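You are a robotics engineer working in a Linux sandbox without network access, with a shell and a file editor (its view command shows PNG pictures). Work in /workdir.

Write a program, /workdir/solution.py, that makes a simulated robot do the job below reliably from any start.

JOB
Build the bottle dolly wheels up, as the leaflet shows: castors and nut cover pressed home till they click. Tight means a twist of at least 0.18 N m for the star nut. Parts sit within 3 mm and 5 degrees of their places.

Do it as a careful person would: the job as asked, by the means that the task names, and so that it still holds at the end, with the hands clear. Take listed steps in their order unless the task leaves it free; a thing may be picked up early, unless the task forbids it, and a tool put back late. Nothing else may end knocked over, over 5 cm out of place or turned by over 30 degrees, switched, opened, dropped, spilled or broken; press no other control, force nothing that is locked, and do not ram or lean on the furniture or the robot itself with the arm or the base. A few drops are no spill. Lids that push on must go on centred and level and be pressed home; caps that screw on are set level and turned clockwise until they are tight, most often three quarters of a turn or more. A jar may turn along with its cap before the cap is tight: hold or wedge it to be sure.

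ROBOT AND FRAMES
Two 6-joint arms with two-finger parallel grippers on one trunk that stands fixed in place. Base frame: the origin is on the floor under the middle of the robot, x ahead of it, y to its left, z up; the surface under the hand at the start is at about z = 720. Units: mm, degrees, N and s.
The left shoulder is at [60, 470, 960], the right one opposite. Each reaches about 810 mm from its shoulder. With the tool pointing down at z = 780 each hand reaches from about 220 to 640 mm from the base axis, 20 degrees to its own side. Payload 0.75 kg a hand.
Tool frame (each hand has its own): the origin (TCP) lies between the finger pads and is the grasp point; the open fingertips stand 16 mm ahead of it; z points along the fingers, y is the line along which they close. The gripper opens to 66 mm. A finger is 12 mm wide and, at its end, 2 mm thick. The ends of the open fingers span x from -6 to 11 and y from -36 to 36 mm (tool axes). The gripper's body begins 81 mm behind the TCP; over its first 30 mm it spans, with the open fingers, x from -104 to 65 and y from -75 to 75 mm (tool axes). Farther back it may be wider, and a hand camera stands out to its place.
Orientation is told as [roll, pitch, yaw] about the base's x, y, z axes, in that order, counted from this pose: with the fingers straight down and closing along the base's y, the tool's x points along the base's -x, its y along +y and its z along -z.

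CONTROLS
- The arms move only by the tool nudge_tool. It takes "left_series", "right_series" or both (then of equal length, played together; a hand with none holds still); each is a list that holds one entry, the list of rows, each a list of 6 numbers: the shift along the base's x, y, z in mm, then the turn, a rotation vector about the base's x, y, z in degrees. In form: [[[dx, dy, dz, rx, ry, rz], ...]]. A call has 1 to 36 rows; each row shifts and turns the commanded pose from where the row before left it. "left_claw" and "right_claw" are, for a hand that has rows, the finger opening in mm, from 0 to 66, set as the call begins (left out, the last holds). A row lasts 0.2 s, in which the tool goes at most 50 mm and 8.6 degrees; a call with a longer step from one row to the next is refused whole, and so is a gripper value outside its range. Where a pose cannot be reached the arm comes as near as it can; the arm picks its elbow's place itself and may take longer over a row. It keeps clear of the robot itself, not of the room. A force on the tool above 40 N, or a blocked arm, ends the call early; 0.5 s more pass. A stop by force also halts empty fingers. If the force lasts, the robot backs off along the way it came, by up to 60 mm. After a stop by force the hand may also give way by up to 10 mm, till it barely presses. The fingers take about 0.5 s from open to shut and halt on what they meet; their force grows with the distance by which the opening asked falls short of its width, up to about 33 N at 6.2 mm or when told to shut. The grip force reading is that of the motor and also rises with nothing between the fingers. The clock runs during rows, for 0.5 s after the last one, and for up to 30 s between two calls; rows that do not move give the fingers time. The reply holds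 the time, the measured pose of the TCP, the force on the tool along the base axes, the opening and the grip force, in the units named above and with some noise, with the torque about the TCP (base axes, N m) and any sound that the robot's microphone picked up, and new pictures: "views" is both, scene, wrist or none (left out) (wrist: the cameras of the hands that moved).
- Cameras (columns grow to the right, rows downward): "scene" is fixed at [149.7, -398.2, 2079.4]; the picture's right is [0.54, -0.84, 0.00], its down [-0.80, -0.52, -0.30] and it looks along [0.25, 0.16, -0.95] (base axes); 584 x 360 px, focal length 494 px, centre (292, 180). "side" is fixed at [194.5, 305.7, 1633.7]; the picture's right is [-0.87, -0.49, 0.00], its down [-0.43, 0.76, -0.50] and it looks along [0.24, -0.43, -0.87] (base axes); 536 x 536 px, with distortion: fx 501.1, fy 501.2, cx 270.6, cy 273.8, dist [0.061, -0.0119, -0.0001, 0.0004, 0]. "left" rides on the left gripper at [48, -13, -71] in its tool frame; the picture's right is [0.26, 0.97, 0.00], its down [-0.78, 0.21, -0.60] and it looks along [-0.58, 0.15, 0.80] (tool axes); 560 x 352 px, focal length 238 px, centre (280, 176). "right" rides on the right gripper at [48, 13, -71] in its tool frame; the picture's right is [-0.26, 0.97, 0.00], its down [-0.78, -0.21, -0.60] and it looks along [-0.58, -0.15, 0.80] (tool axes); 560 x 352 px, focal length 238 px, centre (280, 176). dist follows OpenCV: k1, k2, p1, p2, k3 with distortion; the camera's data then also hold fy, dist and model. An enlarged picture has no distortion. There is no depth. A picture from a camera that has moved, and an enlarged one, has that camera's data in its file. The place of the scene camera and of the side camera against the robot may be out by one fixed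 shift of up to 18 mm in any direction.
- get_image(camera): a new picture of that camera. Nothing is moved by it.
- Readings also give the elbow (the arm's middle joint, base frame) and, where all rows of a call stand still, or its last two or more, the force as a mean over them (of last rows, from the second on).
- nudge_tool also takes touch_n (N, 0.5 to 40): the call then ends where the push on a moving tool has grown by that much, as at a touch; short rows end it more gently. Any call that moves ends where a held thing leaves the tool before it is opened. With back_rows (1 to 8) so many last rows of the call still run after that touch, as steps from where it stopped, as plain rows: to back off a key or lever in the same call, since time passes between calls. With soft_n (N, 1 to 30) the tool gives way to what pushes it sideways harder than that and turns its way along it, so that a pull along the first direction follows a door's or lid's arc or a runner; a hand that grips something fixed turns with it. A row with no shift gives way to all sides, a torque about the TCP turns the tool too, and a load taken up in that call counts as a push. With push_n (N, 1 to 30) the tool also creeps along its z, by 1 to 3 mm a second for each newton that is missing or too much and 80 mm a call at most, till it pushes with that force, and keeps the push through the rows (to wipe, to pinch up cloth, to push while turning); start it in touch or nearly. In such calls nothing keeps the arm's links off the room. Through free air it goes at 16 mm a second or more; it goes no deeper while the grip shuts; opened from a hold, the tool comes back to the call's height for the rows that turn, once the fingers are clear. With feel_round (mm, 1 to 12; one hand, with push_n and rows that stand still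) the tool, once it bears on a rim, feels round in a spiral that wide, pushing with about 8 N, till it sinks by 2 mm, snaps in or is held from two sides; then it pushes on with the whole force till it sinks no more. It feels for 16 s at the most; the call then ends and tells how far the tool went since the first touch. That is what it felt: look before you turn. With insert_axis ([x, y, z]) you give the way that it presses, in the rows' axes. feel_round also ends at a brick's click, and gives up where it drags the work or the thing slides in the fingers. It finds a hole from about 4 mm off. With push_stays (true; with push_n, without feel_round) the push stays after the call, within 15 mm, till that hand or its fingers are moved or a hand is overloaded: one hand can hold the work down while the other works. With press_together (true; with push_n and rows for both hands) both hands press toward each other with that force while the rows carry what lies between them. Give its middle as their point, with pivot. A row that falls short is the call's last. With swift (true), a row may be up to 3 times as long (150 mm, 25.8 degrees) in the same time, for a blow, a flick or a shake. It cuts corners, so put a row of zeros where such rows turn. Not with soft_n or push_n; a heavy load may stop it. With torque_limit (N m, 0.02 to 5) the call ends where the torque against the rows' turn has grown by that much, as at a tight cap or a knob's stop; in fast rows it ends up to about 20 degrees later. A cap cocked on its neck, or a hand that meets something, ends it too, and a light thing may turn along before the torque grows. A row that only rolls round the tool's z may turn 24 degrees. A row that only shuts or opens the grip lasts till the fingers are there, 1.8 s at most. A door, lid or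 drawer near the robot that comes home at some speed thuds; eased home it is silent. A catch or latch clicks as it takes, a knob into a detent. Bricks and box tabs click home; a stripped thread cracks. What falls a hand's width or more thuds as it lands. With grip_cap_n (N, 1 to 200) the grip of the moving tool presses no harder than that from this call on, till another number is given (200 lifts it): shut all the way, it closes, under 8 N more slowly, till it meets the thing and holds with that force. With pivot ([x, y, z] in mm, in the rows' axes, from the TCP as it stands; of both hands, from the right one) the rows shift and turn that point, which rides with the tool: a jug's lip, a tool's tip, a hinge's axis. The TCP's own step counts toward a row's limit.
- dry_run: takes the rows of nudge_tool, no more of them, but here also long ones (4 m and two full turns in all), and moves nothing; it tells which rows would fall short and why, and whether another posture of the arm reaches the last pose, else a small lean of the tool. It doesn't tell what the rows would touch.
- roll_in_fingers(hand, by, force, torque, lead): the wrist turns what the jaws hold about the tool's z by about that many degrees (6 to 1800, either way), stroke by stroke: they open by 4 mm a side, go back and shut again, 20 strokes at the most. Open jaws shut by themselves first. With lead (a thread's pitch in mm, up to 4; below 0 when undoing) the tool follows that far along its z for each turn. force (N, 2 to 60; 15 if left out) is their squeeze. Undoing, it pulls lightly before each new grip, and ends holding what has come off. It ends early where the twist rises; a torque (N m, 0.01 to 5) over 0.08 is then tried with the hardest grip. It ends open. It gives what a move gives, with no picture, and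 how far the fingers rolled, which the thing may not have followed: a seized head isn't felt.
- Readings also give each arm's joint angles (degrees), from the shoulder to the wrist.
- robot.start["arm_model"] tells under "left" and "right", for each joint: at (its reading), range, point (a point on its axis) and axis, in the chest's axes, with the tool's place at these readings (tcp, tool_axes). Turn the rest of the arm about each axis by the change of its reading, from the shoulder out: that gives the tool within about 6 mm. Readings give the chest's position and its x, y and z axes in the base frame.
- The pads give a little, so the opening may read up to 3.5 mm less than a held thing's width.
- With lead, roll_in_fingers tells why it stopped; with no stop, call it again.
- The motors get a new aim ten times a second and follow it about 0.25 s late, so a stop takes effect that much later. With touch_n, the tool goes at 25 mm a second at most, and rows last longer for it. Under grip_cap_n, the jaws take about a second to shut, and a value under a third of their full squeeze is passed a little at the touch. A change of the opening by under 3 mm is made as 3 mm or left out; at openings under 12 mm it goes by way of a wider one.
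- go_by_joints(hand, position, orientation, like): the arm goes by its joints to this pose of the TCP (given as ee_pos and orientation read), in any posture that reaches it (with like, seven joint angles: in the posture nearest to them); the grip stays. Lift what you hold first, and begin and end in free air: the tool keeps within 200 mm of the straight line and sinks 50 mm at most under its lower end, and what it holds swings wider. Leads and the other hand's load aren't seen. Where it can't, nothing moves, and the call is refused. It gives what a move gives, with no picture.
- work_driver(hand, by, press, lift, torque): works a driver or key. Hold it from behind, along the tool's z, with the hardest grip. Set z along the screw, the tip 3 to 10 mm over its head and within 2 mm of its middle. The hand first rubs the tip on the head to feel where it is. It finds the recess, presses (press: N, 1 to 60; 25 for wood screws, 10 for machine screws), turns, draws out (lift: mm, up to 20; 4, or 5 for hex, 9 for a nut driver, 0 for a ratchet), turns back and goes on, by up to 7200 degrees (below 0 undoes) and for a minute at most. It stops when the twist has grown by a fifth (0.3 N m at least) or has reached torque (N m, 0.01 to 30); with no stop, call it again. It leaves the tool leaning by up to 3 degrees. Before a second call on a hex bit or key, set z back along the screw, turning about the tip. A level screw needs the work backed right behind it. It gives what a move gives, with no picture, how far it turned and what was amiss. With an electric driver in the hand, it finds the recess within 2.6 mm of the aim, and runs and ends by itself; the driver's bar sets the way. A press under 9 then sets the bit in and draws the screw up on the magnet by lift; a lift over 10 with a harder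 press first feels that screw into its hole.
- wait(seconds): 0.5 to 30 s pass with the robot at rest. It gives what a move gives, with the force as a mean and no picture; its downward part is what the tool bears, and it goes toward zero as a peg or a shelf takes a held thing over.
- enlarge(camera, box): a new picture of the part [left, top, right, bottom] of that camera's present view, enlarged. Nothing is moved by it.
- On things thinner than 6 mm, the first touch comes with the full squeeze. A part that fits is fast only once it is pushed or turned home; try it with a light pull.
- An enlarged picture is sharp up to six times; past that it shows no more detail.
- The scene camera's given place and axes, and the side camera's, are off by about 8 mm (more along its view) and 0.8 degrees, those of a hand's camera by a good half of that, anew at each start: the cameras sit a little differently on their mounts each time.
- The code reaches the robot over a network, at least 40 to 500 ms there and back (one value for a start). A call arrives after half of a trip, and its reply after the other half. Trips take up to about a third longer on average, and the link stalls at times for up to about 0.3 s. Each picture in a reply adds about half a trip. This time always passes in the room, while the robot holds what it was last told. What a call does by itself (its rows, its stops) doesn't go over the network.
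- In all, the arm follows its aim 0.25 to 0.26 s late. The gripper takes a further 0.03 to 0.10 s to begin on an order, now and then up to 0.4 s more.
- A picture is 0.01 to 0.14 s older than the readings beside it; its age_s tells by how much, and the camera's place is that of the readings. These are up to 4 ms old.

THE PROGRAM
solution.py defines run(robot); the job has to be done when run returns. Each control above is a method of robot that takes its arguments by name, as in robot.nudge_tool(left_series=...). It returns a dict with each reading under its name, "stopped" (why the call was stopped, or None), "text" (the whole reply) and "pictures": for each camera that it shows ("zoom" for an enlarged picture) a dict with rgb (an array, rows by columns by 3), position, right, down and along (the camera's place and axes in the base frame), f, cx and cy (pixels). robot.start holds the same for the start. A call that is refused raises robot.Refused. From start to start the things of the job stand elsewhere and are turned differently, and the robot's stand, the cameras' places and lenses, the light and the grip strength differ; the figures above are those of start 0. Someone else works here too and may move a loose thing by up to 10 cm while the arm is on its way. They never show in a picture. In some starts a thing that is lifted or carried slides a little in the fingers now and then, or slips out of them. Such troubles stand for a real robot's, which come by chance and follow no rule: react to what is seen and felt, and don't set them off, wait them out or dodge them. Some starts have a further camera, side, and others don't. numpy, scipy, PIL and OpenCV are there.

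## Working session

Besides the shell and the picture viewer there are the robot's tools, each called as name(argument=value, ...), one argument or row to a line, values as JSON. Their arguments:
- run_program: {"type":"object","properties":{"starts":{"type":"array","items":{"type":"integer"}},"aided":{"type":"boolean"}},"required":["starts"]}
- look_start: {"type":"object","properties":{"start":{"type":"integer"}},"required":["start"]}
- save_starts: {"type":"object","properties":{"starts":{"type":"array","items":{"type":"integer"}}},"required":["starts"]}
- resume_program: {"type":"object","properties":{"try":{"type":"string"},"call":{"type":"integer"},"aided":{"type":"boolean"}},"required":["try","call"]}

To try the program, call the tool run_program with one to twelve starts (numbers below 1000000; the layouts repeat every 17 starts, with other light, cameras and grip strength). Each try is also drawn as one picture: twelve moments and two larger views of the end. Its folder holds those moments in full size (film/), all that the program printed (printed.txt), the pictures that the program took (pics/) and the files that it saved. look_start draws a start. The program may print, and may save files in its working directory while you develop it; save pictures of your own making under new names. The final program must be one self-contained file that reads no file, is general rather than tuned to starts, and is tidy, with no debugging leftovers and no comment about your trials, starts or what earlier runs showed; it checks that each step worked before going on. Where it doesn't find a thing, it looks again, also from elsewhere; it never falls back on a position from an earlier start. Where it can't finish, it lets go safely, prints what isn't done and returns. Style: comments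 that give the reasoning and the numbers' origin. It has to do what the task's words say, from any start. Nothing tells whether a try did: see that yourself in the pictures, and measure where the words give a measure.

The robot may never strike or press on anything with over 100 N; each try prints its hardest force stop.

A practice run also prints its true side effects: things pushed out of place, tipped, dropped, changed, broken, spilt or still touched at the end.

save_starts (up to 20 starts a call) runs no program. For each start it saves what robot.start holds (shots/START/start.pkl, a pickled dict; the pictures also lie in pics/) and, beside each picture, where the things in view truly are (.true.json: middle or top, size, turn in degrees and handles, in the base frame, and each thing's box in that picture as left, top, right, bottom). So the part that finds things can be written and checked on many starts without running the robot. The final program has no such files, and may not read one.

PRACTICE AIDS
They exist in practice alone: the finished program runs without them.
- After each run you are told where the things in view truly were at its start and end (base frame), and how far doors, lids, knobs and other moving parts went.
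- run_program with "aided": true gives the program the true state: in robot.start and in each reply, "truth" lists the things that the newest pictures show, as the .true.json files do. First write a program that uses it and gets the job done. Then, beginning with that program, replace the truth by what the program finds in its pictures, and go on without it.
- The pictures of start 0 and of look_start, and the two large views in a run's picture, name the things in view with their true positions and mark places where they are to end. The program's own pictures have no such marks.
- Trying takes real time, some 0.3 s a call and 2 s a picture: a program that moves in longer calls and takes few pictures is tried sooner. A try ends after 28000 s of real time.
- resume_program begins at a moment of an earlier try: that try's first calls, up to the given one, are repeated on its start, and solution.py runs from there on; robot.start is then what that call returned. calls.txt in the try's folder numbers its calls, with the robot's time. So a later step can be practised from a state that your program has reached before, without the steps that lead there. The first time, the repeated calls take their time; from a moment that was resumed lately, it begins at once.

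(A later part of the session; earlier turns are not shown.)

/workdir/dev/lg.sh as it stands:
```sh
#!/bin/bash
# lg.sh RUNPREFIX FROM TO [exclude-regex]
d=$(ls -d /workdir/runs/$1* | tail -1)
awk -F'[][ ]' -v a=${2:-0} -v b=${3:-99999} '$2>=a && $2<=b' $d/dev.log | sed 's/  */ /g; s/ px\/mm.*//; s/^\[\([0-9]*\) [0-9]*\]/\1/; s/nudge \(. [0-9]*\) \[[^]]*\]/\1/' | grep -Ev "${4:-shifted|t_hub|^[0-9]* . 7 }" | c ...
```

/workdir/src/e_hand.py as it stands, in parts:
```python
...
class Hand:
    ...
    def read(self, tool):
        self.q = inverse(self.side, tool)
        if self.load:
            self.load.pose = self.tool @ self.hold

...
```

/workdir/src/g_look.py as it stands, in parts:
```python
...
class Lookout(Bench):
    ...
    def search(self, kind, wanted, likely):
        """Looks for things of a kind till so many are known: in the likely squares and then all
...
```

```bash
cd /workdir; for s in 52 54 57 60 61 63; do echo "== $s"; grep -E "STEP|SETBACK|ENTER|SEATED|END" runs/042_start$s/dev.log | sed 's/  */ /g' | cut -c1-110 | awk '{printf "%s\n",$0}' | sed -n '5,200p' | sed 's/^\[\([0-9]*\) [0-9]*\]/\1/' | head -60; done
```

```text
== 52
103 STEP g arm 5 [(n 6s cpu 2s
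128 ENTER arm [-1.5 0. ] True [-0.66 1.16 12.09 -0.23 -0.6 -0.97]
135 SEATED arm True [ 0.51 0.49 -0.3 -0.63 0.4 -0.71]
135 STEP add arm 1 59s cpu 2s
158 ENTER arm [-1.5 0. ] True [-0.6 0.19 13.57 0.04 -0.61 0.12]
165 SEATED arm True [ 0.76 0.23 -0.65 -0.85 0.36 -0.96]
165 STEP add arm 2 59s cpu 2s
192 ENTER arm [-1.5 0. ] True [-0.96 0.82 12.51 1.26 -0.49 -0.43]
199 SEATED arm True [ 0.55 -0.22 -0.72 -0.86 0.27 -0.64]
199 STEP add arm 3 75s cpu 2s
220 ENTER arm [-1.5 0. ] True [-0.98 1.11 14.59 0.56 -0.96 -0.84]
227 SEATED arm True [ 0.95 -0.29 -1.21 -0.76 0.33 -1.07]
227 STEP add arm 4 64s cpu 2s
230 SETBACK the left hand finds no grip on the arm
276 ENTER arm [-1.5 0. ] True [ 1.19 0.42 12.37 0.97 -0.22 0.19]
283 SEATED arm True [ 0.39 0.18 -0.37 -0.62 -0.48 0.25]
283 STEP add arm 5 110s cpu 3s
308 ENTER clamp plate [-0.5 0. ] True [-0.2 -0.97 18.2 1.56 -1.21 0.01]
314 SEATED clamp plate True [-0.56 -0.52 0.85 0.03 -0.64 -0. ]
314 STEP add clamp plate 1 70s cpu 3s
355 ENTER star nut [-0.5 0. ] False [ 1.5 4.87 9.41 -1.65 1.52 0.01]
368 ENTER star nut [-0.5 0. ] True [ 0.86 0.98 8.93 0.76 -1.21 -0. ]
469 SETBACK lost track of the star nut
510 SETBACK the right hand cannot get a view
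510 SETBACK the right hand cannot get a view
510 SETBACK the right hand cannot get a view
510 SETBACK the right hand cannot get a view
510 SETBACK the right hand cannot get a view
510 SETBACK the right hand cannot get a view
510 SETBACK the right hand cannot get a view
510 END cpu 65
== 54
115 STEP g arm 5 [(n 7s cpu 1s
145 ENTER arm [-1.5 0. ] False [ 3.23 -2.12 22.15 -0.41 -0.28 -0.37]
151 ENTER arm [-1.5 0. ] True [-0.77 0.98 13.38 0.24 0.11 -0.42]
158 SEATED arm True [ 0.55 1.72 0.71 -1.33 0.16 -1.18]
158 STEP add arm 1 93s cpu 2s
185 ENTER arm [-1.5 0. ] False [ 0.54 0.32 17.26 0.3 -1.26 0.04]
198 ENTER arm [-1.5 0. ] False [ 0.52 0.41 17.43 -0.4 -0.95 -0.18]
212 ENTER arm [-2. 1.] False [ 0.28 0.58 17.56 -0.83 -1.1 0.27]
223 ENTER arm [-2. -1.] True [ 0.63 -0.19 17.11 -0.52 -1.03 -0.26]
231 SEATED arm False [ -19.55 -6.65 5.79 5.67 2.06 -177.08]
234 SEATED arm False [ -16. -6.43 8.15 10.08 -0.28 -178.26]
234 SETBACK lost track of the arm
274 ENTER arm [-1.5 0. ] False [ 3.72 -2.66 21.99 -1.08 -0.67 -2.91]
285 ENTER arm [-1.5 0. ] True [ 0.65 1.27 12.97 0.34 -0.69 0.06]
291 SEATED arm True [ 0.96 1.49 1.59 -1.34 -1.4 0.45]
291 STEP add arm 2 316s cpu 9s
317 ENTER arm [-1.5 0. ] False [ 0.06 -0.44 25.66 0.08 0.53 -0.26]
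326 ENTER arm [-1.5 0. ] False [ 0.44 -0.68 25.14 -1.62 0.71 -0.26]
334 ENTER arm [-2. 1.] False [ 0.67 1.04 26.09 -0.84 -0.1 -0.46]
341 ENTER arm [-2. -1.] False [-0.16 0.09 26.25 -0.74 -0.15 -0.12]
352 ENTER arm [0. 0.] False [ 1.87 -2.36 26.42 -2.2 -0.86 0.23]
359 ENTER arm [-3. 0.] False [-0.63 1.61 26.16 -0.77 -0.09 -0.22]
366 ENTER arm [-1.5 2. ] False [ 2.74 0.46 25.95 -0.87 0.05 -0.4 ]
374 ENTER arm [-1.5 -2. ] False [-1.76 -0.47 23.79 -1.25 2.04 -0.59]
374 SETBACK the arm would not go onto its seat
409 SETBACK the left hand has no free way
412 SETBACK the left hand has no free way
417 SETBACK the left hand has no free way
420 SETBACK the left hand has no free way
423 SETBACK the left hand has no free way
426 SETBACK the left hand has no free way
429 SETBACK the left hand has no free way
437 END cpu 74
== 57
102 STEP g arm 5 [(n 10s cpu 2s
132 ENTER arm [-1.5 0. ] False [ 2.87 -0.95 21.96 -0.89 -0.96 -0.81]
152 ENTER arm [-1.5 0. ] False [ 3.83 -1.13 22.25 -0.92 0.14 -1.56]
161 ENTER arm [-2. 1.] True [-1.21 1.64 15.2 -0.24 -0.15 0.38]
168 SEATED arm True [ 0.36 0.97 0.84 -0.75 -1.07 -0.67]
168 STEP add arm 1 119s cpu 3s
194 ENTER arm [-1.5 0. ] True [ 0.67 -0.21 13.65 0.74 -0.81 0.69]
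201 SEATED arm True [ 0.6 0.55 -0.27 -1.6 0.58 -0.68]
201 STEP add arm 2 66s cpu 2s
227 ENTER arm [-1.5 0. ] False [-0.08 1.76 17.58 -0.37 -4.05 -0.51]
238 ENTER arm [-1.5 0. ] True [ 0.89 0.5 13.25 -0.67 -0.24 0.07]
245 SEATED arm True [ 0.07 -0.94 -1.31 -0.98 0.27 -0.67]
245 STEP add arm 3 88s cpu 3s
274 ENTER arm [-1.5 0. ] False [ 0.26 0.67 17.7 0.16 -1.14 -0.07]
285 ENTER arm [-1.5 0. ] True [ 1.01 0.58 12. 0.85 -0.14 0.46]
292 SEATED arm True [ 1. -1.51 -1.58 -0.42 0.08 -1.17]
292 STEP add arm 4 104s cpu 3s
295 SETBACK the left hand finds no grip on the arm
341 ENTER arm [-1.5 0. ] True [ 1.37 0.09 13.04 0.58 -0.77 1.05]
348 SEATED arm True [-0.95 -0.32 -0.24 -1.11 -1.49 0.28]
348 STEP add arm 5 96s cpu 3s
371 ENTER clamp plate [-0.5 0. ] True [ 0.27 -0.46 17.82 0.67 -0.49 0. ]
377 SEATED clamp plate True [-0.6 -0.18 1.11 0.32 -0.06 -0. ]
377 STEP add clamp plate 1 68s cpu 6s
400 ENTER star nut [-0.5 0. ] True [ 0.32 0.58 8.46 -0.8 1.56 -0.01]
494 SEATED star nut True [ 0.2 0.17 0. 0.4 0.37 -0. ]
494 STEP add star nut 1 465s cpu 8s
516 ENTER nut cover [-0.5 0. ] True [ 0.01 -0.18 1.77 0.37 -4. -0.07]
521 STEP add nut cover 1 78s cpu 6s
549 ENTER castor [-0.5 0. ] True [-0.09 -0.11 10.21 0.63 -0.43 0.53]
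556 STEP add castor 1 91s cpu 4s
582 ENTER castor [-0.5 0. ] False [-0.13 0.7 18.02 0.43 -0.46 -0.03]
597 ENTER castor [-0.5 0. ] True [-0.87 -0.47 11.75 0.06 -0.34 0.01]
603 STEP add castor 2 125s cpu 6s
628 ENTER castor [-0.5 0. ] True [ 0.08 0.58 10.34 0.82 -0.75 -0.09]
634 STEP add castor 3 80s cpu 5s
657 SETBACK the fingers did not get hold of the castor
686 SETBACK lost track of the dolly
720 SETBACK a dolly is nowhere in sight
754 SETBACK a dolly is nowhere in sight
788 SETBACK a dolly is nowhere in sight
822 SETBACK a dolly is nowhere in sight
856 SETBACK a dolly is nowhere in sight
890 SETBACK a dolly is nowhere in sight
890 SETBACK there is no room to put down the castor
891 END cpu 144
== 60
103 STEP g arm 5 [(n 6s cpu 1s
139 ENTER arm [-1.5 0. ] False [ 7.65 -10.09 23.28 -1.27 -1.37 -0.06]
158 ENTER arm [-1.5 0. ] False [ 0.25 -2.04 21.59 -0.69 -0.32 0.38]
168 ENTER arm [-2. 1.] True [ 0.42 0.26 14.24 -0.11 -0.19 0.8 ]
175 SEATED arm True [ 0.01 0.68 -0.34 -0.94 -0.86 -0.95]
175 STEP add arm 1 150s cpu 3s
195 SETBACK the arm is not to be seen in the fingers
204 SETBACK the arm is not to be seen in the fingers
213 SETBACK the arm is not to be seen in the fingers
222 SETBACK the arm is not to be seen in the fingers
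231 SETBACK the arm is not to be seen in the fingers
240 SETBACK the arm is not to be seen in the fingers
249 SETBACK the arm is not to be seen in the fingers
258 SETBACK the arm is not to be seen in the fingers
265 END cpu 40
== 61
106 STEP g arm 5 [(n 6s cpu 2s
145 ENTER arm [-1.5 0. ] False [ 4.13 -6.04 19.88 -3.38 -0.91 -0.04]
152 ENTER arm [-1.5 0. ] True [-0.07 0.76 10.81 0.83 0.49 0.29]
158 SEATED arm False [-1.06 0.16 4.2 0.41 1.05 0.36]
161 SEATED arm False [-1.17 0.47 4.48 -0.16 0.5 1.24]
161 SETBACK lost track of the arm
180 SEATED arm True [ 0.53 0.66 -0.56 -1.32 -0.18 -1.22]
180 STEP add arm 1 156s cpu 3s
232 ENTER arm [-1.5 0. ] False [ 2.03 -5.42 22.93 -0.88 -1.6 -0.3 ]
253 ENTER arm [-1.5 0. ] False [ 2.04 -4.73 21.58 -1.29 -1.07 1.88]
260 ENTER arm [-2. 1.] True [ 0.05 0.71 12.69 -0.09 0. 0.29]
267 SEATED arm True [ 0.07 0.22 -0.34 -1.03 -0.81 -0.56]
267 STEP add arm 2 211s cpu 5s
291 SETBACK lost track of the dolly
323 SETBACK lost track of the arm
349 ENTER arm [-1.5 0. ] True [-0.78 0.6 14.62 -1. -0.25 -0.3 ]
356 SEATED arm True [ 0.8 0.24 -0.45 -1.1 -0.63 -0.65]
356 STEP add arm 3 206s cpu 10s
363 SETBACK lost track of the dolly
372 SETBACK lost track of the dolly
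381 SETBACK lost track of the dolly
390 SETBACK lost track of the dolly
399 SETBACK lost track of the dolly
408 SETBACK lost track of the dolly
417 SETBACK lost track of the dolly
426 SETBACK lost track of the dolly
427 END cpu 72
== 63
101 STEP g arm 5 [(n 6s cpu 2s
135 ENTER arm [-1.5 0. ] False [ 2.34 -0.14 22.19 -1.36 0.56 -0.23]
143 ENTER arm [-1.5 0. ] True [-1.34 1.68 11.69 0.6 -0.42 -0.24]
150 SEATED arm True [ 0.35 0.94 0.48 -0.77 0.36 -0.18]
150 STEP add arm 1 100s cpu 2s
187 ENTER arm [-1.5 0. ] False [ 2.28 -1.86 19.08 -1.09 -1.32 0.35]
202 ENTER arm [-1.5 0. ] True [-0.49 0.59 11.89 0.51 0.47 0.34]
209 SEATED arm True [-0.27 0.71 -0.07 -1.1 0.23 -0.27]
209 STEP add arm 2 132s cpu 3s
242 ENTER arm [-1.5 0. ] False [ 0.39 0.12 19.4 -0.7 -0.66 0.54]
258 ENTER arm [-1.5 0. ] True [-2.8 0.41 14.06 -0.02 -0.22 1.02]
265 SEATED arm True [ 1.15 -0.74 -1.13 -1.17 0.05 -1.31]
265 STEP add arm 3 139s cpu 3s
300 ENTER arm [-1.5 0. ] True [-0.86 0.41 12.44 -0.35 -0.17 0.9 ]
307 SEATED arm True [-0. 0.01 -0.56 -0.95 0. -0.12]
307 STEP add arm 4 103s cpu 2s
310 SETBACK the left hand finds no grip on the arm
364 ENTER arm [-1.5 0. ] False [ 2.41 -2.87 18.64 -1.09 -1.3 0.73]
376 ENTER arm [-1.5 0. ] False [-0.1 0.23 20.91 -0.89 -0.11 -0.12]
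399 ENTER arm [-2. 1.] False [ 2.52 0.45 21.88 -1.52 -0.94 -0.02]
408 ENTER arm [-2. -1.] True [-1.53 0.63 16.05 -0.56 -0.31 -0.08]
415 SEATED arm True [-0.06 -0.81 -0.98 -1.27 -1.51 -0.45]
415 STEP add arm 5 257s cpu 5s
438 ENTER clamp plate [-0.5 0. ] True [-0.18 -0.08 16.53 -0.25 0.24 -0. ]
444 SEATED clamp plate True [-0.48 -1.23 -0.18 -0.17 -0.95 -0. ]
444 STEP add clamp plate 1 75s cpu 4s
454 SETBACK the fingers did not get round the star nut
464 SETBACK the fingers did not get round the star nut
473 SETBACK the fingers did not get round the star nut
481 SETBACK the fingers did not get round the star nut
491 SETBACK the fingers did not get round the star nut
500 SETBACK the fingers did not get round the star nut
509 SETBACK the fingers did not get round the star nut
518 SETBACK the fingers did not get round the star nut
519 END cpu 64
```

```bash
cd /workdir && W=170 dev/lg.sh 042_start60 104 176 'XXXX'
```

```text
104 l 18 {'left_claw': 66.0} -> [530.7, 262.9, 836.4] F [-5.9, 0.9, 1.2] M [0.06, 0.05, -0.09] w 66.1 
105 fit#46 arm e0.85 w0.82 c0.99 s0.74 [533. 237.7 734.9] yaw -84.2 tilt 3.1
107 l 5 {'left_claw': 44.0} -> [542.3, 235.9, 799.5] F [-7.5, 3.5, 1.3] M [-0.08, -0.02, -0.08] w 44.1 
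108 fit#47 arm e0.82 w0.76 c0.99 s0.70 [533.2 237. 735.8] yaw -84.4 tilt 2.3
109 l 7 -> [541.6, 238.9, 770.5] F [-0.1, 0.5, 2.0] M [0.05, 0.05, 0.05] w 44.1 
110 l 7 -> [537.9, 242.3, 770.3] F [-3.2, 1.5, 1.1] M [0.0, 0.09, 0.03] w 44.1 
110 lined up [ 1.98 1.84 -26.44 0.24 -0.08 -0.12] step [ 0.69 3.21 -26.31]
111 l 5 -> [540.3, 245.5, 744.8] F [1.0, -1.0, 2.0] M [-0.01, 0.08, 0.03] w 44.1 
111 shifted [ 2.59 3.35 -25.45 -0.28 -0.59 -0.04]
112 l 1 {'left_claw': 0.0} -> [540.2, 245.7, 744.3] F [-0.2, 0.9, 4.1] M [-0.09, -0.02, -0.04] w 29.0 
113 l 8 -> [541.1, 244.7, 781.2] F [3.1, -2.5, -3.9] M [0.09, 0.0, 0.04] w 29.0 
114 fit#48 arm e0.81 w0.76 c1.00 s0.56 [533.9 236. 773.5] yaw -84.6 tilt 2.7
114 > take_aim left arm
115 l 19 -> [475.2, 15.6, 854.6] F [-7.7, 8.4, -1.0] M [-0.03, -0.05, 0.08] w 29.0 
116 fit#49 arm e0.81 w0.74 c0.99 s0.56 [461.3 18.5 847.7] yaw 144.1 tilt 1.1
117 fit#50 t_hub e0.80 w0.78 c0.90 s0.54 [457.1 -74.6 745.3] yaw 0.0 tilt 0.1
117 mis [ 75.51 41.13 113.81 -0.31 1.12 0.08]
118 l 4 -> [398.1, -25.3, 775.8] F [-1.3, 0.9, 1.1] M [0.02, 0.08, -0.03] w 29.0 
119 l 7 -> [397.6, -22.2, 756.2] F [1.0, 0.0, 1.9] M [0.0, 0.01, -0.04] w 29.0 
120 l 8 -> [398.5, -23.8, 765.2] F [-0.3, 0.6, 0.5] M [0.05, 0.04, -0.02] w 29.0 
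121 l 7 -> [398.7, -25.3, 765.8] F [0.9, -0.5, 1.2] M [0.08, 0.03, 0.01] w 29.0 
121 lined up [-0.58 0.41 -3.58 -0.42 -0.3 -0.19] step [-0.01 0.01 -3.59]
122 fit#51 arm e0.82 w0.76 c1.00 s0.56 [384.6 -21.2 757.4] yaw 144.2 tilt 0.5
123 fit#52 t_hub e0.77 w0.70 c0.89 s0.15 [453.1 -65.4 744.8] yaw -0.1 tilt 0.0
123 mis [ 3.16 -7.46 24.46 0.38 -0.31 0.29]
124 l 7 -> [396.4, -13.9, 762.0] F [-1.6, 2.4, 6.3] M [0.06, -0.12, 0.06] w 29.0 
125 l 8 -> [391.6, -12.3, 760.0] F [-4.5, 7.0, 4.9] M [-0.05, -0.08, -0.02] w 29.0 
126 l 8 -> [392.1, -16.4, 762.3] F [-1.1, 2.2, 3.4] M [0.01, 0.02, 0.01] w 29.0 
127 l 7 -> [392.7, -15.8, 762.4] F [-0.3, 1.8, 1.8] M [0.05, 0.03, -0.02] w 29.0 
128 l 7 -> [393.4, -17.3, 762.2] F [-2.9, 2.7, 3.2] M [-0.01, 0.02, 0.01] w 29.0 
129 l 7 -> [394.6, -15.1, 762.2] F [-0.2, 0.1, 0.9] M [0.05, 0.06, 0.0] w 29.0 
129 lined up [-0.41 -0.59 -0.51 -0.46 -0.42 -0.14] step [-0. 0. -0.51]
130 fit#53 arm e0.83 w0.78 c1.00 s0.57 [381.7 -12. 754.6] yaw 144.2 tilt 0.8
131 fit#54 t_hub e0.82 w0.78 c0.89 s0.18 [452.6 -64. 745.8] yaw -0.4 tilt 0.0
131 mis [ 0.63 -0.09 21.32 -0.34 -0.71 0.6 ]
132 l 7 -> [392.2, -10.1, 757.2] F [0.4, -0.5, 0.5] M [0.04, 0.02, -0.02] w 29.0 
133 l 8 -> [392.5, -12.8, 763.7] F [-3.1, 3.5, 1.3] M [0.02, -0.04, 0.07] w 29.0 
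134 l 7 -> [394.3, -14.0, 767.7] F [-0.8, 0.2, 1.0] M [0.05, -0.01, -0.03] w 29.0 
134 lined up [-1. 0.68 -5.13 0.05 -0.16 -0.18] step [ 0. -0. -5.13]
135 fit#55 arm e0.83 w0.79 c1.00 s0.57 [381.5 -11. 760. ] yaw 143.8 tilt 0.8
136 fit#56 t_hub e0.79 w0.76 c0.90 s0.13 [448.2 -56. 744.8] yaw -0.4 tilt 0.0
136 mis [ 4.49 -7.5 27.75 -0.64 -0.51 0.22]
137 l 7 -> [397.1, -16.3, 762.0] F [-1.0, 0.7, 8.7] M [-0.05, 0.05, -0.07] w 29.0 
137 shifted [ 3.02 -2.26 -5.21 -0.62 -0.85 -0.28]
138 l 5 -> [394.2, -12.0, 762.3] F [2.6, -3.1, -3.2] M [-0.06, -0.03, 0.05] w 29.0 
139 fit#57 arm e0.83 w0.78 c1.00 s0.57 [381. -9.1 754.9] yaw 143.6 tilt 0.9
139 ENTER arm [-1.5 0. ] False [ 7.65 -10.09 23.28 -1.27 -1.37 -0.06]
140 l 7 -> [387.7, -2.3, 760.6] F [-4.8, 5.8, 1.0] M [0.02, 0.05, 0.02] w 29.0 
141 l 8 -> [390.9, -8.6, 769.8] F [0.7, -1.6, 0.1] M [0.05, 0.04, 0.03] w 29.0 
142 l 7 -> [389.0, -4.1, 763.7] F [-0.9, 1.9, 0.2] M [0.05, 0.02, 0.02] w 29.0 
143 l 7 -> [388.3, -4.7, 762.5] F [-3.5, 5.6, 2.5] M [-0.01, 0.01, 0.03] w 29.0 
143 lined up [ 0.72 -0.86 -0.89 -0.18 -0.19 -0.4 ] step [-0. 0. -0.89]
144 fit#58 arm e0.83 w0.80 c1.00 s0.57 [375. -1.4 755.2] yaw 144.1 tilt 0.6
145 fit#59 t_hub e0.80 w0.79 c0.89 s0.20 [447.5 -53.2 745.5] yaw -0.9 tilt 0.0
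145 mis [-1.41 -0.66 21.48 -0.44 0.39 1.01]
146 l 7 -> [388.9, -1.0, 764.6] F [-1.1, 0.6, 0.9] M [0.02, 0.04, 0.06] w 29.0 
147 l 7 -> [389.4, -2.1, 766.0] F [0.5, -0.1, 1.1] M [0.03, 0.07, 0.02] w 29.0 
148 l 7 -> [388.4, -0.6, 764.2] F [-2.1, 1.8, 1.1] M [0.02, 0.04, 0.04] w 29.0 
149 l 7 -> [388.3, -1.9, 764.0] F [-0.9, 1.2, 1.7] M [0.06, 0.03, 0.06] w 29.0 
149 lined up [ 0.47 -0.36 -1.79 0.11 -0.22 -0.35] step [ 0. -0. -1.79]
150 fit#60 arm e0.83 w0.79 c1.00 s0.57 [375. 1.3 756.7] yaw 143.5 tilt 0.2
151 fit#61 t_hub e0.80 w0.78 c0.89 s0.19 [448.2 -52.4 745.7] yaw -1.3 tilt 0.0
151 mis [-2.44 0.64 23.01 -0.24 -0.08 0.84]
152 l 7 -> [390.0, 1.8, 762.5] F [-1.5, 2.9, 1.5] M [0.04, 0.03, 0.02] w 29.0 
153 l 8 -> [389.4, -0.5, 765.3] F [-4.8, 5.9, 1.2] M [0.06, 0.02, -0.03] w 29.0 
153 lined up [ 0.65 -0.4 -2.58 -0.32 -0.39 -0.12] step [ 0. -0. -2.58]
154 fit#62 arm e0.83 w0.81 c1.00 s0.56 [375.9 2.9 758.2] yaw 142.8 tilt 0.2
155 fit#63 t_hub e0.79 w0.77 c0.90 s0.19 [448.3 -52.2 745.7] yaw -1.7 tilt 0.0
155 mis [-2.23 1.34 24.29 0.09 0.17 0.53]
156 l 6 -> [391.2, -3.5, 762.0] F [-2.1, 2.0, 6.8] M [-0.07, 0.02, 0.03] w 29.0 
156 shifted [ 2.4 -3.06 -3.3 -0.78 -0.49 -0.15]
157 l 6 -> [391.1, -2.5, 771.4] F [3.8, -6.9, -2.4] M [-0.03, 0.03, -0.04] w 29.0 
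158 fit#64 arm e0.83 w0.80 c1.00 s0.56 [377.6 0.4 764.4] yaw 142.7 tilt 0.7
158 ENTER arm [-1.5 0. ] False [ 0.25 -2.04 21.59 -0.69 -0.32 0.38]
159 l 7 -> [390.0, 3.3, 763.0] F [-1.7, 2.4, 1.2] M [0.08, 0.04, 0.02] w 29.0 
160 l 8 -> [392.7, -0.7, 766.7] F [-0.9, 1.4, 0.7] M [0.05, 0.03, -0.01] w 29.0 
161 l 7 -> [390.1, 0.1, 765.8] F [-2.4, 3.6, 1.0] M [0.05, 0.03, -0.02] w 29.0 
162 l 7 -> [392.5, 0.6, 766.8] F [0.7, -1.3, 0.7] M [0.06, 0.02, 0.03] w 29.0 
163 l 7 -> [391.3, 0.5, 764.7] F [-1.5, 3.0, 0.5] M [0.06, -0.02, -0.01] w 29.0 
163 lined up [-0.38 0.18 -2.43 0.12 -0.02 -0.32] step [ 0. -0. -2.43]
164 fit#65 arm e0.84 w0.81 c1.00 s0.56 [377.7 3.7 756.3] yaw 142.7 tilt 0.2
165 fit#66 t_hub e0.81 w0.80 c0.88 s0.19 [448.2 -51.7 745.7] yaw -2.0 tilt 0.0
165 mis [-0.48 1.43 22.72 -0.21 -0.06 0.64]
166 l 5 -> [391.3, 0.6, 755.3] F [-0.7, 1.2, 0.6] M [0.0, -0.02, -0.02] w 29.0 
166 shifted [ 0.67 0.13 -8.19 0.02 0.02 -0.09]
167 fit#67 arm e0.83 w0.80 c1.00 s0.56 [378.1 4.1 748. ] yaw 142.6 tilt 0.2
168 fit#68 t_hub e0.85 w0.84 c0.88 s0.24 [447.5 -50.3 745.8] yaw -2.2 tilt 0.0
168 mis [ 0.42 0.26 14.24 -0.11 -0.19 0.8 ]
168 ENTER arm [-2. 1.] True [ 0.42 0.26 14.24 -0.11 -0.19 0.8 ]
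169 l 6 -> [391.4, 0.4, 741.9] F [0.5, -1.0, 1.3] M [0.08, 0.01, -0.04] w 29.0 
169 shifted [ 0.54 -0.39 -13.1 -0.17 -0.08 -0.11]
169 > slide left
170 l 5 -> [397.8, -29.9, 740.9] F [-5.1, 9.6, 2.5] M [-0.04, 0.02, -0.09] w 29.0 
170 > let_go left
171 l 2 -> [397.7, -30.0, 740.9] F [-0.9, 3.7, -0.4] M [0.04, -0.01, -0.03] w 29.0 
172 l 1 {'left_claw': 45.0} -> [397.6, -30.5, 741.1] F [-3.2, 4.2, -0.2] M [0.04, -0.04, -0.08] w 44.8 
173 l 6 -> [390.4, -29.3, 779.0] F [7.0, -10.2, -2.4] M [-0.02, -0.07, -0.06] w 44.8 
173 > confirm left arm arm
174 fit#69 arm e0.81 w0.76 c0.99 s0.64 [382.8 -27.4 733. ] yaw 151.7 tilt 1.3
175 fit#70 t_hub e0.85 w0.82 c0.90 s0.53 [461.4 -68.5 745.3] yaw 8.2 tilt 0.0
175 SEATED arm True [ 0.01 0.68 -0.34 -0.94 -0.86 -0.95]
175 STEP add arm 1 150s cpu 3s
175 CHECKPOINT add arm 1 175
175 > grasp left
176 l 9 {'left_claw': 66.0} -> [497.2, 217.6, 843.7] F [5.1, -3.0, -1.7] M [-0.02, -0.07, 0.04] w 65.8 
```

```bash
cd /workdir && sed -n '118,121p' runs/042_start60/calls.txt | cut -c1-600; ls runs/042_start60; cat src/h_calibrate.py
```

```text
118 195.2 s nudge_tool
119 197.4 s nudge_tool
120 199.7 s nudge_tool
121 202.0 s nudge_tool
calls.txt
cams.pkl
ck_103.pkl
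ck_175.pkl
ck_27.pkl
ck_48.pkl
ck_71.pkl
ck_97.pkl
dev.log
film
film.png
fits
pics
printed.txt
solution.py


# ---------------------------------------------------------------------------------------------
# Calibration. The joints read up to 4 degrees wrong, each by a constant amount, and the cameras
# sit a few mm off. Both follow from looking at the hub from several postures.
# ---------------------------------------------------------------------------------------------

class Calibration:
    """Unknown are six joint offsets, the camera's shift and turn on its mount, and the hub's
    x, y, z and yaw."""

    DOUBT = np.array([2.5] * 6 + [5] * 3 + [0.5] * 3 + [200, 200, 2.5, 60])
    NOISE = np.repeat([0.3, 0.1], 3)  # what this model leaves unexplained in a sighting

    def __init__(self, hand, hub):
        self.hand = hand
        self.prior = np.r_[np.zeros(12), hub[:2, 3], TABLE, heading(hub[:3, 0])]
        self.guess, self.covariance = self.prior, np.diag(self.DOUBT ** 2)
        self.reads, self.seen, self.weights, self.tints, self.misfit = [], [], [], [], 0.0

    @property
    def hub(self):
        return pose(self.guess[12:15], rz(self.guess[15]))

    def mount(self, guess):
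        return self.hand.given_mount @ pose(guess[6:9], rot(guess[9:12]))

    def misses(self, guess, reads, seen):
        hubs = forward(self.hand.side, reads + guess[:6]) @ self.mount(guess) @ seen
        return np.c_[(hubs[:, :3, :3] - np.eye(3)) @ HUB.shape.centre + hubs[:, :3, 3] - guess[12:15],
                     rotvec(hubs[:, :3, :3] @ rz(-guess[15]))]

    def add(self, picture, sighting):
        self.reads.append(self.hand.q)
        self.tints.append(picture.tint(HUB.shape, sighting.pose))
        self.seen.append(inv(picture.pose) @ HUB.nearest_twin(sighting.pose, self.hub))
        covariance = np.linalg.inv(sighting.information) + np.diag(self.NOISE ** 2)
        self.weights.append(np.linalg.cholesky(np.linalg.inv(covariance)).T)
        reads, seen, weights = np.array(self.reads), np.array(self.seen), np.array(self.weights)
        result = least_squares(lambda guess: np.r_[(weights @ self.misses(guess, reads, seen)[..., None]).ravel(),
                                                   (guess - self.prior) / self.DOUBT], self.guess)
        self.guess, self.covariance = result.x, np.linalg.inv(result.jac.T @ result.jac)
        self.misfit = np.sqrt(np.mean(result.fun ** 2))
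        self.hand.offsets, self.hand.mount = self.guess[:6].copy(), self.mount(self.guess)

    def telling_postures(self):
        """Postures that look at the hub, in the order of how much they would tell for their time."""
        axes = np.tile(VIEW_AXES, (3, 1, 1))
        backs = np.repeat([105, 150, 210], len(VIEW_AXES))
        tools = pose(place(self.hub, HUB.shape.centre) - backs[:, None] * axes[:, :, 2], axes)
        # The first looks keep higher, as the hand may yet be 40 mm lower than it reads.
        lowest = TABLE + (150 if len(self.reads) < 3 else 118)
        tools = tools[(self.hand.strain(tools) < 0.5) & (tools[:, 2, 3] > lowest)]
        reads, seen = self.hand.joints(tools), inv(tools @ self.hand.mount) @ self.hub
        slopes = np.stack([self.misses(self.guess + 0.01 * step, reads, seen) for step in np.eye(16)], -1)
        slopes = (slopes - self.misses(self.guess, reads, seen)[..., None]) / 0.01 / (2 * self.NOISE[:, None])
        gain = np.linalg.slogdet(np.eye(6) + slopes @ self.covariance @ np.swapaxes(slopes, 1, 2))[1]
        slant = angle_between((tools @ self.hand.mount)[:, :3, 3] - self.hub[:3, 3], UP)
        cost = 0.25 * travel_time(reads, self.hand.q) + (np.maximum(slant - 25, 0) / 15) ** 2 + 2 * strain(reads)
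        return reads[np.argsort(cost - gain)]


class Surveyor(Lookout):
    def spot_hub(self):
        """The hub's pose as the scene camera sees it, with the hands out of its way."""
        self.park(self.left, self.right)
        squares = [(*hub.centre[:2], 20) for hub in self.all(HUB)] + [(430, -40, 240), (430, -40, 400)]
        self.things = [thing for thing in self.things if thing.kind is not HUB]
        for square in squares:
            for hub in self.spot(self.overhead, HUB, square, 1):
                self.lens['white'] = self.overhead(hub.surround(5)).tint(HUB.shape, hub.pose)
                return hub.pose
        raise Setback('the hub is not in sight')

    def sight_hub(self, hand, calibration):
        hub, = self.all(HUB)
        hub.pose = calibration.hub
        for reach, slack in ((20, 0), (45, 28), (150, 42))[len(calibration.reads) < 3:]:
            picture = hand.picture(hub.surround(reach))
            guesses = [found for height in range(-slack, slack + 1, 14) for found in sweep(
                picture, HUB.shape, [shifted(s, height * UP) for s in HUB.usual], hub.centre, reach, 1)[:2]]
            guesses = [where for _, where in sorted(guesses, key=lambda found: -found[0])[:3]]
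            sighting = self.examine(picture, HUB.shape, guesses, (30, 30, 30, 8, 8, 8), hub, 6)
            if convincing(sighting):
                return calibration.add(picture, sighting)

    def calibrate(self, hand):
        """Calibrates a hand, and makes it agree with the scene camera about the hub. The first
        hand then sets the scene camera's place, and the scene camera that of the second."""
        before = self.spot_hub()
        if self.wall is None:
            self.first_x, self.wall = before[0, 3], pose([before[0, 3] + 150, -250, TABLE])
        hand.offsets, hand.base, hand.mount = np.zeros(6), np.zeros(3), hand.given_mount
        calibration, visited = Calibration(hand, before), []
        while len(calibration.reads) < 9 and len(visited) < 14 and calibration.misfit < 4:
            fresh = (q for q in calibration.telling_postures()[:400] if all(travel_time(q, v) > 0.3 for v in visited))
            goal = next((q for q in fresh if self.room(hand, q, 66) >= ROOM), None)
            if goal is None:
                break
            visited.append(goal)
            self.go(hand, goal, 3, 66)
            self.sight_hub(hand, calibration)
        after = HUB.nearest_twin(self.spot_hub(), calibration.hub)
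        if np.linalg.norm(after[:2, 3] - before[:2, 3]) > 3:
            raise Setback('the hub was moved while the hand looked at it')
        if len(calibration.reads) < 6 or calibration.misfit > 2.5:
            raise Setback(f'the looks of the {hand.side} hand at the hub do not agree')
        hand.lens['white'], hand.calibrated = np.median(calibration.tints, 0), True
        twist = wrap(heading(after[:3, 0]) - heading(calibration.hub[:3, 0]))
        hand.offsets[0] += twist
        hand.base = UP * (TABLE - calibration.hub[2, 3])
        seen = shifted(turned(calibration.hub, twist * UP, SHOULDERS[hand.side]), hand.base)
        if hand is self.right:
            self.scene = shifted(self.scene, seen[:3, 3] - after[:3, 3])
            self.all(HUB)[0].pose = seen
        else:
            hand.base += (after[:3, 3] - seen[:3, 3]) * [1, 1, 0]
```

```bash
cd /workdir && cat > dev/lu.py <<'EOF'
import re,sys,glob,numpy as np
np.set_printoptions(suppress=True,precision=1,linewidth=200)
for d in sorted(glob.glob('/workdir/runs/%s*'%sys.argv[1])):
    L=open(d+'/dev.log').read().split('\n'); seq=[]; out=[]
    for l in L:
        m=re.match(r'\[(\d+) \d+\]\s+nudge (.) (\d+) \[[^]]*\]\s+-> (\[[^]]*\]) F (\[[^]]*\])',l)
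        if m and int(m[3])>=7 and int(m[3])<=10: seq.append((int(m[1]),m[2],np.array(eval(m[4])),np.array(eval(m[5]))))
        elif 'lined up' in l and seq:
            v=np.array(re.search(r'up \[([^]]*)\]',l)[1].split(),float)
            last=seq[-1]; seq=[s for s in seq if np.linalg.norm(s[2]-last[2])<22]
            sh=np.array([60,470 if last[1]=='l' else -470]); o=last[2][:2]-sh; r=np.linalg.norm(o); o=o/r
            dlt=seq[0][2]-last[2]
            out.append('%d%s r%d n%d [%.0f %.0f %.0f]'%(last[0],last[1],r,len(seq),dlt[:2]@o,np.cross([*o,0],dlt)[2],dlt[2])); seq=[]
        elif not l.startswith('[') or 'TEXT' not in l: seq=[] if not m or True and not (m and 7<=int(m[3])<=10) else seq
    print(d[-7:],'; '.join(out[:int(sys.argv[2])]))
EOF
python3 dev/lu.py 042 42
```

```text
start52 57r r547 n3 [4 -1 1]; 64r r534 n2 [5 -3 7]; 110l r487 n2 [1 -2 4]; 123l r510 n5 [1 -3 -1]; 142l r432 n2 [0 1 1]; 153l r526 n2 [-0 -2 -2]; 172l r326 n2 [-2 0 1]; 183l r527 n3 [-2 1 -1]; 187l r529 n2 [-3 0 -2]; 205l r380 n1 [0 0 0]; 215l r525 n2 [1 -1 3]; 236l r269 n1 [0 0 0]; 242l r428 n1 [0 0 0]; 254l r430 n3 [-1 2 -3]; 264l r527 n2 [1 -1 0]; 271l r527 n5 [3 -1 1]; 291r r234 n2 [-1 2 -2]; 303r r543 n4 [5 -1 6]; 321r r196 n2 [-2 1 -1]; 334r r538 n5 [2 -3 2]; 340r r538 n4 [-1 -2 1]; 345r r537 n3 [-1 -2 -1]; 357r r532 n2 [0 -2 1]; 363r r533 n4 [0 -1 1]; 381r r534 n3 [4 -3 5]; 404r r534 n2 [6 -2 5]; 428r r536 n3 [-3 -0 1]; 451r r533 n2 [3 -3 3]
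start54 69r r538 n2 [3 -0 5]; 76r r542 n1 [0 0 0]; 122l r496 n2 [2 -1 2]; 133l r523 n2 [-0 -1 -1]; 136l r525 n1 [0 0 0]; 140l r525 n2 [-3 -1 -5]; 146l r522 n1 [0 0 0]; 165l r449 n2 [-3 1 -1]; 175l r527 n2 [-0 -0 -0]; 188l r526 n3 [4 -1 6]; 202l r527 n4 [1 -0 4]; 215l r528 n3 [1 0 6]; 245l r402 n2 [0 -2 1]; 257l r581 n3 [4 -0 4]; 264l r574 n5 [-0 -3 1]; 269l r567 n3 [4 -1 4]; 276l r561 n2 [2 -2 3]; 280l r561 n2 [5 -1 5]; 297l r370 n1 [0 0 0]; 308l r581 n2 [1 0 0]; 312l r580 n2 [2 -0 0]; 321l r581 n4 [4 1 6]; 329l r580 n3 [5 -1 5]; 336l r581 n2 [5 -1 9]; 347l r585 n2 [4 -1 0]; 354l r582 n2 [6 -3 9]; 361l r584 n2 [6 -1 9]; 369l r584 n3 [6 -2 9]; 381r r545 n1 [0 0 0]; 397r r595 n2 [2 -5 3]; 431l r363 n1 [0 0 0]
start57 52r r524 n2 [2 -3 4]; 60r r510 n2 [2 -3 4]; 108l r438 n1 [0 0 0]; 119l r534 n3 [2 -1 1]; 123l r533 n2 [3 -1 1]; 127l r531 n2 [2 -3 3]; 134l r528 n2 [7 -3 9]; 139l r529 n3 [5 -2 7]; 147l r526 n6 [6 -2 8]; 156l r522 n4 [4 -1 9]; 174l r363 n1 [0 0 0]; 185l r556 n2 [3 -3 2]; 189l r556 n2 [3 -2 2]; 207l r466 n1 [0 0 0]; 217l r559 n2 [3 1 0]; 229l r561 n2 [6 2 10]; 233l r561 n2 [4 0 6]; 253l r391 n3 [3 1 1]; 264l r562 n3 [-1 -1 -6]; 276l r563 n2 [4 -0 5]; 280l r563 n2 [4 -1 4]; 301l r349 n1 [0 0 0]; 307l r368 n1 [0 0 0]; 317l r363 n1 [0 0 0]; 327l r562 n2 [2 -2 -0]; 332l r564 n3 [2 -1 -0]; 336l r561 n2 [1 -1 -0]; 356r r278 n2 [-1 1 -0]; 366r r523 n2 [3 -1 2]; 383r r197 n1 [0 0 0]; 395r r517 n4 [3 -2 1]; 412r r516 n2 [3 -5 5]; 435r r514 n2 [2 -2 2]; 458r r514 n2 [2 -2 3]; 481r r514 n2 [2 -0 4]; 500r r258 n1 [0 0 0]; 511r r516 n3 [-1 -2 1]; 527r r404 n1 [0 0 0]; 539r r480 n4 [3 -1 5]; 544r r481 n3 [1 -1 3]; 562r r364 n1 [0 0 0]; 572r r624 n2 [3 -3 5]
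start60 56r r621 n3 [3 -1 5]; 64r r567 n3 [4 -1 11]; 110l r529 n2 [5 -1 0]; 121l r600 n3 [-3 1 -10]; 129l r589 n6 [0 2 -0]; 134l r588 n3 [-4 0 -10]; 143l r577 n4 [-2 1 -2]; 149l r574 n4 [-0 1 1]; 153l r574 n2 [-2 2 -3]; 163l r574 n5 [-3 1 -2]; 182l r501 n2 [2 -8 4]; 260l r475 n1 [0 0 0]
start61 61r r528 n2 [1 -1 1]; 67r r509 n1 [0 0 0]; 113l r535 n2 [1 -3 0]; 129l r623 n8 [-1 -2 -4]; 134l r611 n3 [2 -1 -2]; 140l r604 n4 [1 -2 -4]; 147l r598 n2 [-3 0 -3]; 171l r589 n2 [3 -1 6]; 188r r504 n2 [4 -2 1]; 205l r515 n2 [3 -2 2]; 217l r608 n4 [-0 -1 -4]; 222l r607 n3 [-4 -2 -12]; 227l r599 n3 [1 -3 -1]; 236l r593 n4 [0 -3 0]; 242l r592 n4 [1 -2 1]; 248l r592 n4 [1 -2 2]; 255l r585 n2 [1 -3 4]; 276r r507 n3 [-2 -1 -4]; 301r r585 n2 [1 -0 1]; 318l r581 n2 [3 -3 3]; 332l r479 n1 [0 0 0]; 344l r588 n4 [3 -0 6]
start63 56r r461 n2 [1 -2 1]; 62r r482 n1 [0 0 0]; 109l r487 n3 [-1 -3 1]; 121l r568 n4 [2 -1 3]; 126l r568 n3 [4 -2 5]; 130l r567 n2 [3 -3 1]; 138l r568 n3 [5 -2 10]; 158l r446 n3 [-0 -1 3]; 170l r563 n4 [2 -1 0]; 174l r560 n2 [-0 -1 -1]; 177l r559 n1 [0 0 0]; 192l r558 n5 [3 2 7]; 197l r558 n3 [4 -0 8]; 215l r336 n1 [0 0 0]; 227l r582 n4 [2 -0 3]; 233l r579 n4 [1 -1 0]; 237l r573 n2 [4 -1 5]; 245l r573 n3 [2 -0 2]; 253l r569 n6 [8 -1 9]; 271l r392 n1 [0 0 0]; 284l r576 n5 [1 1 1]; 290l r572 n4 [-1 -1 1]; 295l r569 n3 [1 -1 -1]; 316l r297 n1 [0 0 0]; 322l r438 n1 [0 0 0]; 332l r442 n1 [0 0 0]; 344l r573 n4 [1 -1 2]; 349l r570 n3 [0 -3 2]; 354l r565 n3 [1 -3 1]; 367l r561 n3 [5 -2 6]; 371l r563 n2 [4 -0 8]; 381l r564 n5 [4 -1 7]; 387l r561 n4 [4 -2 8]; 394l r561 n5 [4 -2 6]; 403l r559 n4 [7 -1 10]; 423r r221 n2 [-3 -1 1]; 433r r491 n2 [-1 -2 0]; 452r r150 n2 [-1 2 2]; 462r r150 n2 [1 2 1]; 471r r150 n1 [0 0 0]; 479r r151 n1 [0 0 0]; 489r r150 n2 [2 0 -2]
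```

```bash
cd /workdir && cat > dev/lu2.py <<'EOF'
import re,sys,glob,numpy as np
np.set_printoptions(suppress=True,precision=1,linewidth=200)
for d in sorted(glob.glob('/workdir/runs/%s*'%sys.argv[1])):
    L=open(d+'/dev.log').read().split('\n'); out=[]; c={}; last=None
    for l in L:
        m=re.match(r'\[(\d+) \d+\]\s+nudge (.) (\d+) \[([^]]*)\]\s+(\{.*\})?\s*-> (\[[^]]*\]) F (\[[^]]*\]) M \[[^]]*\] w [\d.]+ ?(.*)',l)
        if m:
            h=m[2]; s=np.array(m[4].split(),float)[:3]; p=np.array(eval(m[6]))
            c[h]=c[h]+s if h in c else p.copy()
            if m[8].strip(): out.append('STOP'+h); c[h]=p.copy()
            last=(int(m[1]),h,p,p-c[h],np.array(eval(m[7])))
        elif 'lined up' in l and last[1]==sys.argv[2]:
            n,h,p,e,F=last; o=p[:2]-[60,470 if h=='l' else -470]; r=np.linalg.norm(o); o=o/r
            out.append('%d r%d [%.0f %.0f %.0f]'%(n,r,e[:2]@o,np.cross([*o,0],e)[2],e[2]))
    print(d[-7:],'; '.join(out[:int(sys.argv[3])]))
EOF
python3 dev/lu2.py 042 l 30
```

```text
start52 110 r487 [-4 -3 -2]; 123 r510 [-5 -3 -3]; 142 r432 [-6 -1 -1]; 153 r526 [-5 -3 -4]; 172 r326 [-6 -3 1]; 183 r527 [-6 -3 -4]; 187 r529 [-6 -4 -3]; 205 r380 [-4 -3 1]; 215 r525 [-6 -5 -3]; 236 r269 [-6 -2 1]; 242 r428 [-8 -3 -1]; 254 r430 [-7 -3 -0]; 264 r527 [-4 -5 -2]; 271 r527 [-6 -4 -3]
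start54 122 r496 [-5 -1 -2]; 133 r523 [-7 -2 -4]; 136 r525 [-6 -2 -3]; 140 r525 [-7 -2 -4]; 146 r522 [-6 -1 -4]; 165 r449 [-6 0 -0]; 175 r527 [-7 -2 -4]; 188 r526 [-7 -2 -4]; 202 r527 [-7 -3 -3]; 215 r528 [-7 -3 -4]; 245 r402 [-7 -1 1]; 257 r581 [-8 -2 -4]; 264 r574 [-7 -1 -4]; 269 r567 [-7 -2 -3]; 276 r561 [-8 -2 -4]; 280 r561 [-6 -2 -2]; 297 r370 [-5 -0 1]; 308 r581 [-4 -4 4]; 312 r580 [-5 -3 3]; 321 r581 [-5 -4 2]; 329 r580 [-5 -3 -1]; 336 r581 [-5 -3 -0]; 347 r585 [-5 -2 2]; 354 r582 [-5 -3 1]; 361 r584 [-4 -2 0]; 369 r584 [-5 -3 3]; 431 r363 [-5 -1 2]
start57 108 r438 [-5 -0 1]; 119 r534 [-6 -2 -2]; 123 r533 [-6 -2 -1]; 127 r531 [-6 -2 -2]; 134 r528 [-7 -2 -1]; 139 r529 [-7 -2 -1]; 147 r526 [-8 -2 -1]; 156 r522 [-9 -2 -2]; 174 r363 [-7 -0 3]; 185 r556 [-8 -2 -2]; 189 r556 [-8 -3 -1]; 207 r466 [-8 1 2]; 217 r559 [-8 -3 -1]; 229 r561 [-9 -3 -2]; 233 r561 [-9 -3 -1]; 253 r391 [-9 -0 3]; 264 r562 [-9 -4 -1]; 276 r563 [-9 -4 -1]; 280 r563 [-9 -4 -1]; 301 r349 [-7 -0 3]; 307 r368 [-10 -2 2]; 317 r363 [-9 -1 3]; 327 r562 [-10 -4 -2]; 332 r564 [-10 -4 -2]; 336 r561 [-10 -4 -2]; 653 r582 [-12 2 -6]; 665 r395 [-12 0 1]
start60 110 r529 [-9 -1 -0]; 121 r600 [-7 -1 -1]; 129 r589 [-8 -1 -3]; 134 r588 [-8 -2 -1]; 143 r577 [-10 -2 -4]; 149 r574 [-9 -2 -2]; 153 r574 [-10 -1 -4]; 163 r574 [-8 -2 -2]; 182 r501 [-5 -3 2]; 260 r475 [-9 -1 -1]
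start61 113 r535 [-3 -3 1]; 129 r623 [-4 0 -2]; 134 r611 [-3 -1 -1]; 140 r604 [-4 -0 -1]; 147 r598 [-3 1 -3]; 171 r589 [-7 -0 -5]; 205 r515 [-2 -2 1]; 217 r608 [-4 -1 -3]; 222 r607 [-3 -1 -2]; 227 r599 [-3 -1 -1]; 236 r593 [-4 -2 -3]; 242 r592 [-4 -1 -2]; 248 r592 [-4 -1 -2]; 255 r585 [-4 -1 -1]; 318 r581 [-3 -2 -1]; STOPl; 332 r479 [2 -2 9]; 344 r588 [-0 0 6]
start63 109 r487 [-6 -1 -1]; 121 r568 [-7 -3 -6]; 126 r568 [-6 -4 -4]; 130 r567 [-5 -3 -1]; 138 r568 [-5 -3 -2]; 158 r446 [-5 -3 1]; 170 r563 [-6 -4 -3]; 174 r560 [-5 -4 -3]; 177 r559 [-6 -4 -3]; 192 r558 [-4 -4 -1]; 197 r558 [-5 -3 -3]; 215 r336 [-4 -4 3]; 227 r582 [-5 -4 -5]; 233 r579 [-3 -5 -2]; 237 r573 [-4 -4 -3]; 245 r573 [-4 -4 -2]; 253 r569 [-4 -4 -3]; 271 r392 [-3 -5 3]; 284 r576 [-3 -6 -1]; 290 r572 [-5 -5 -3]; 295 r569 [-4 -6 -2]; 316 r297 [-0 -3 4]; 322 r438 [-5 -5 0]; 332 r442 [-4 -4 1]; 344 r573 [-3 -5 -4]; 349 r570 [-5 -3 -5]; 354 r565 [-5 -5 -3]; 367 r561 [-4 -4 -3]; 371 r563 [-4 -4 -4]; 381 r564 [-3 -4 -1]
```

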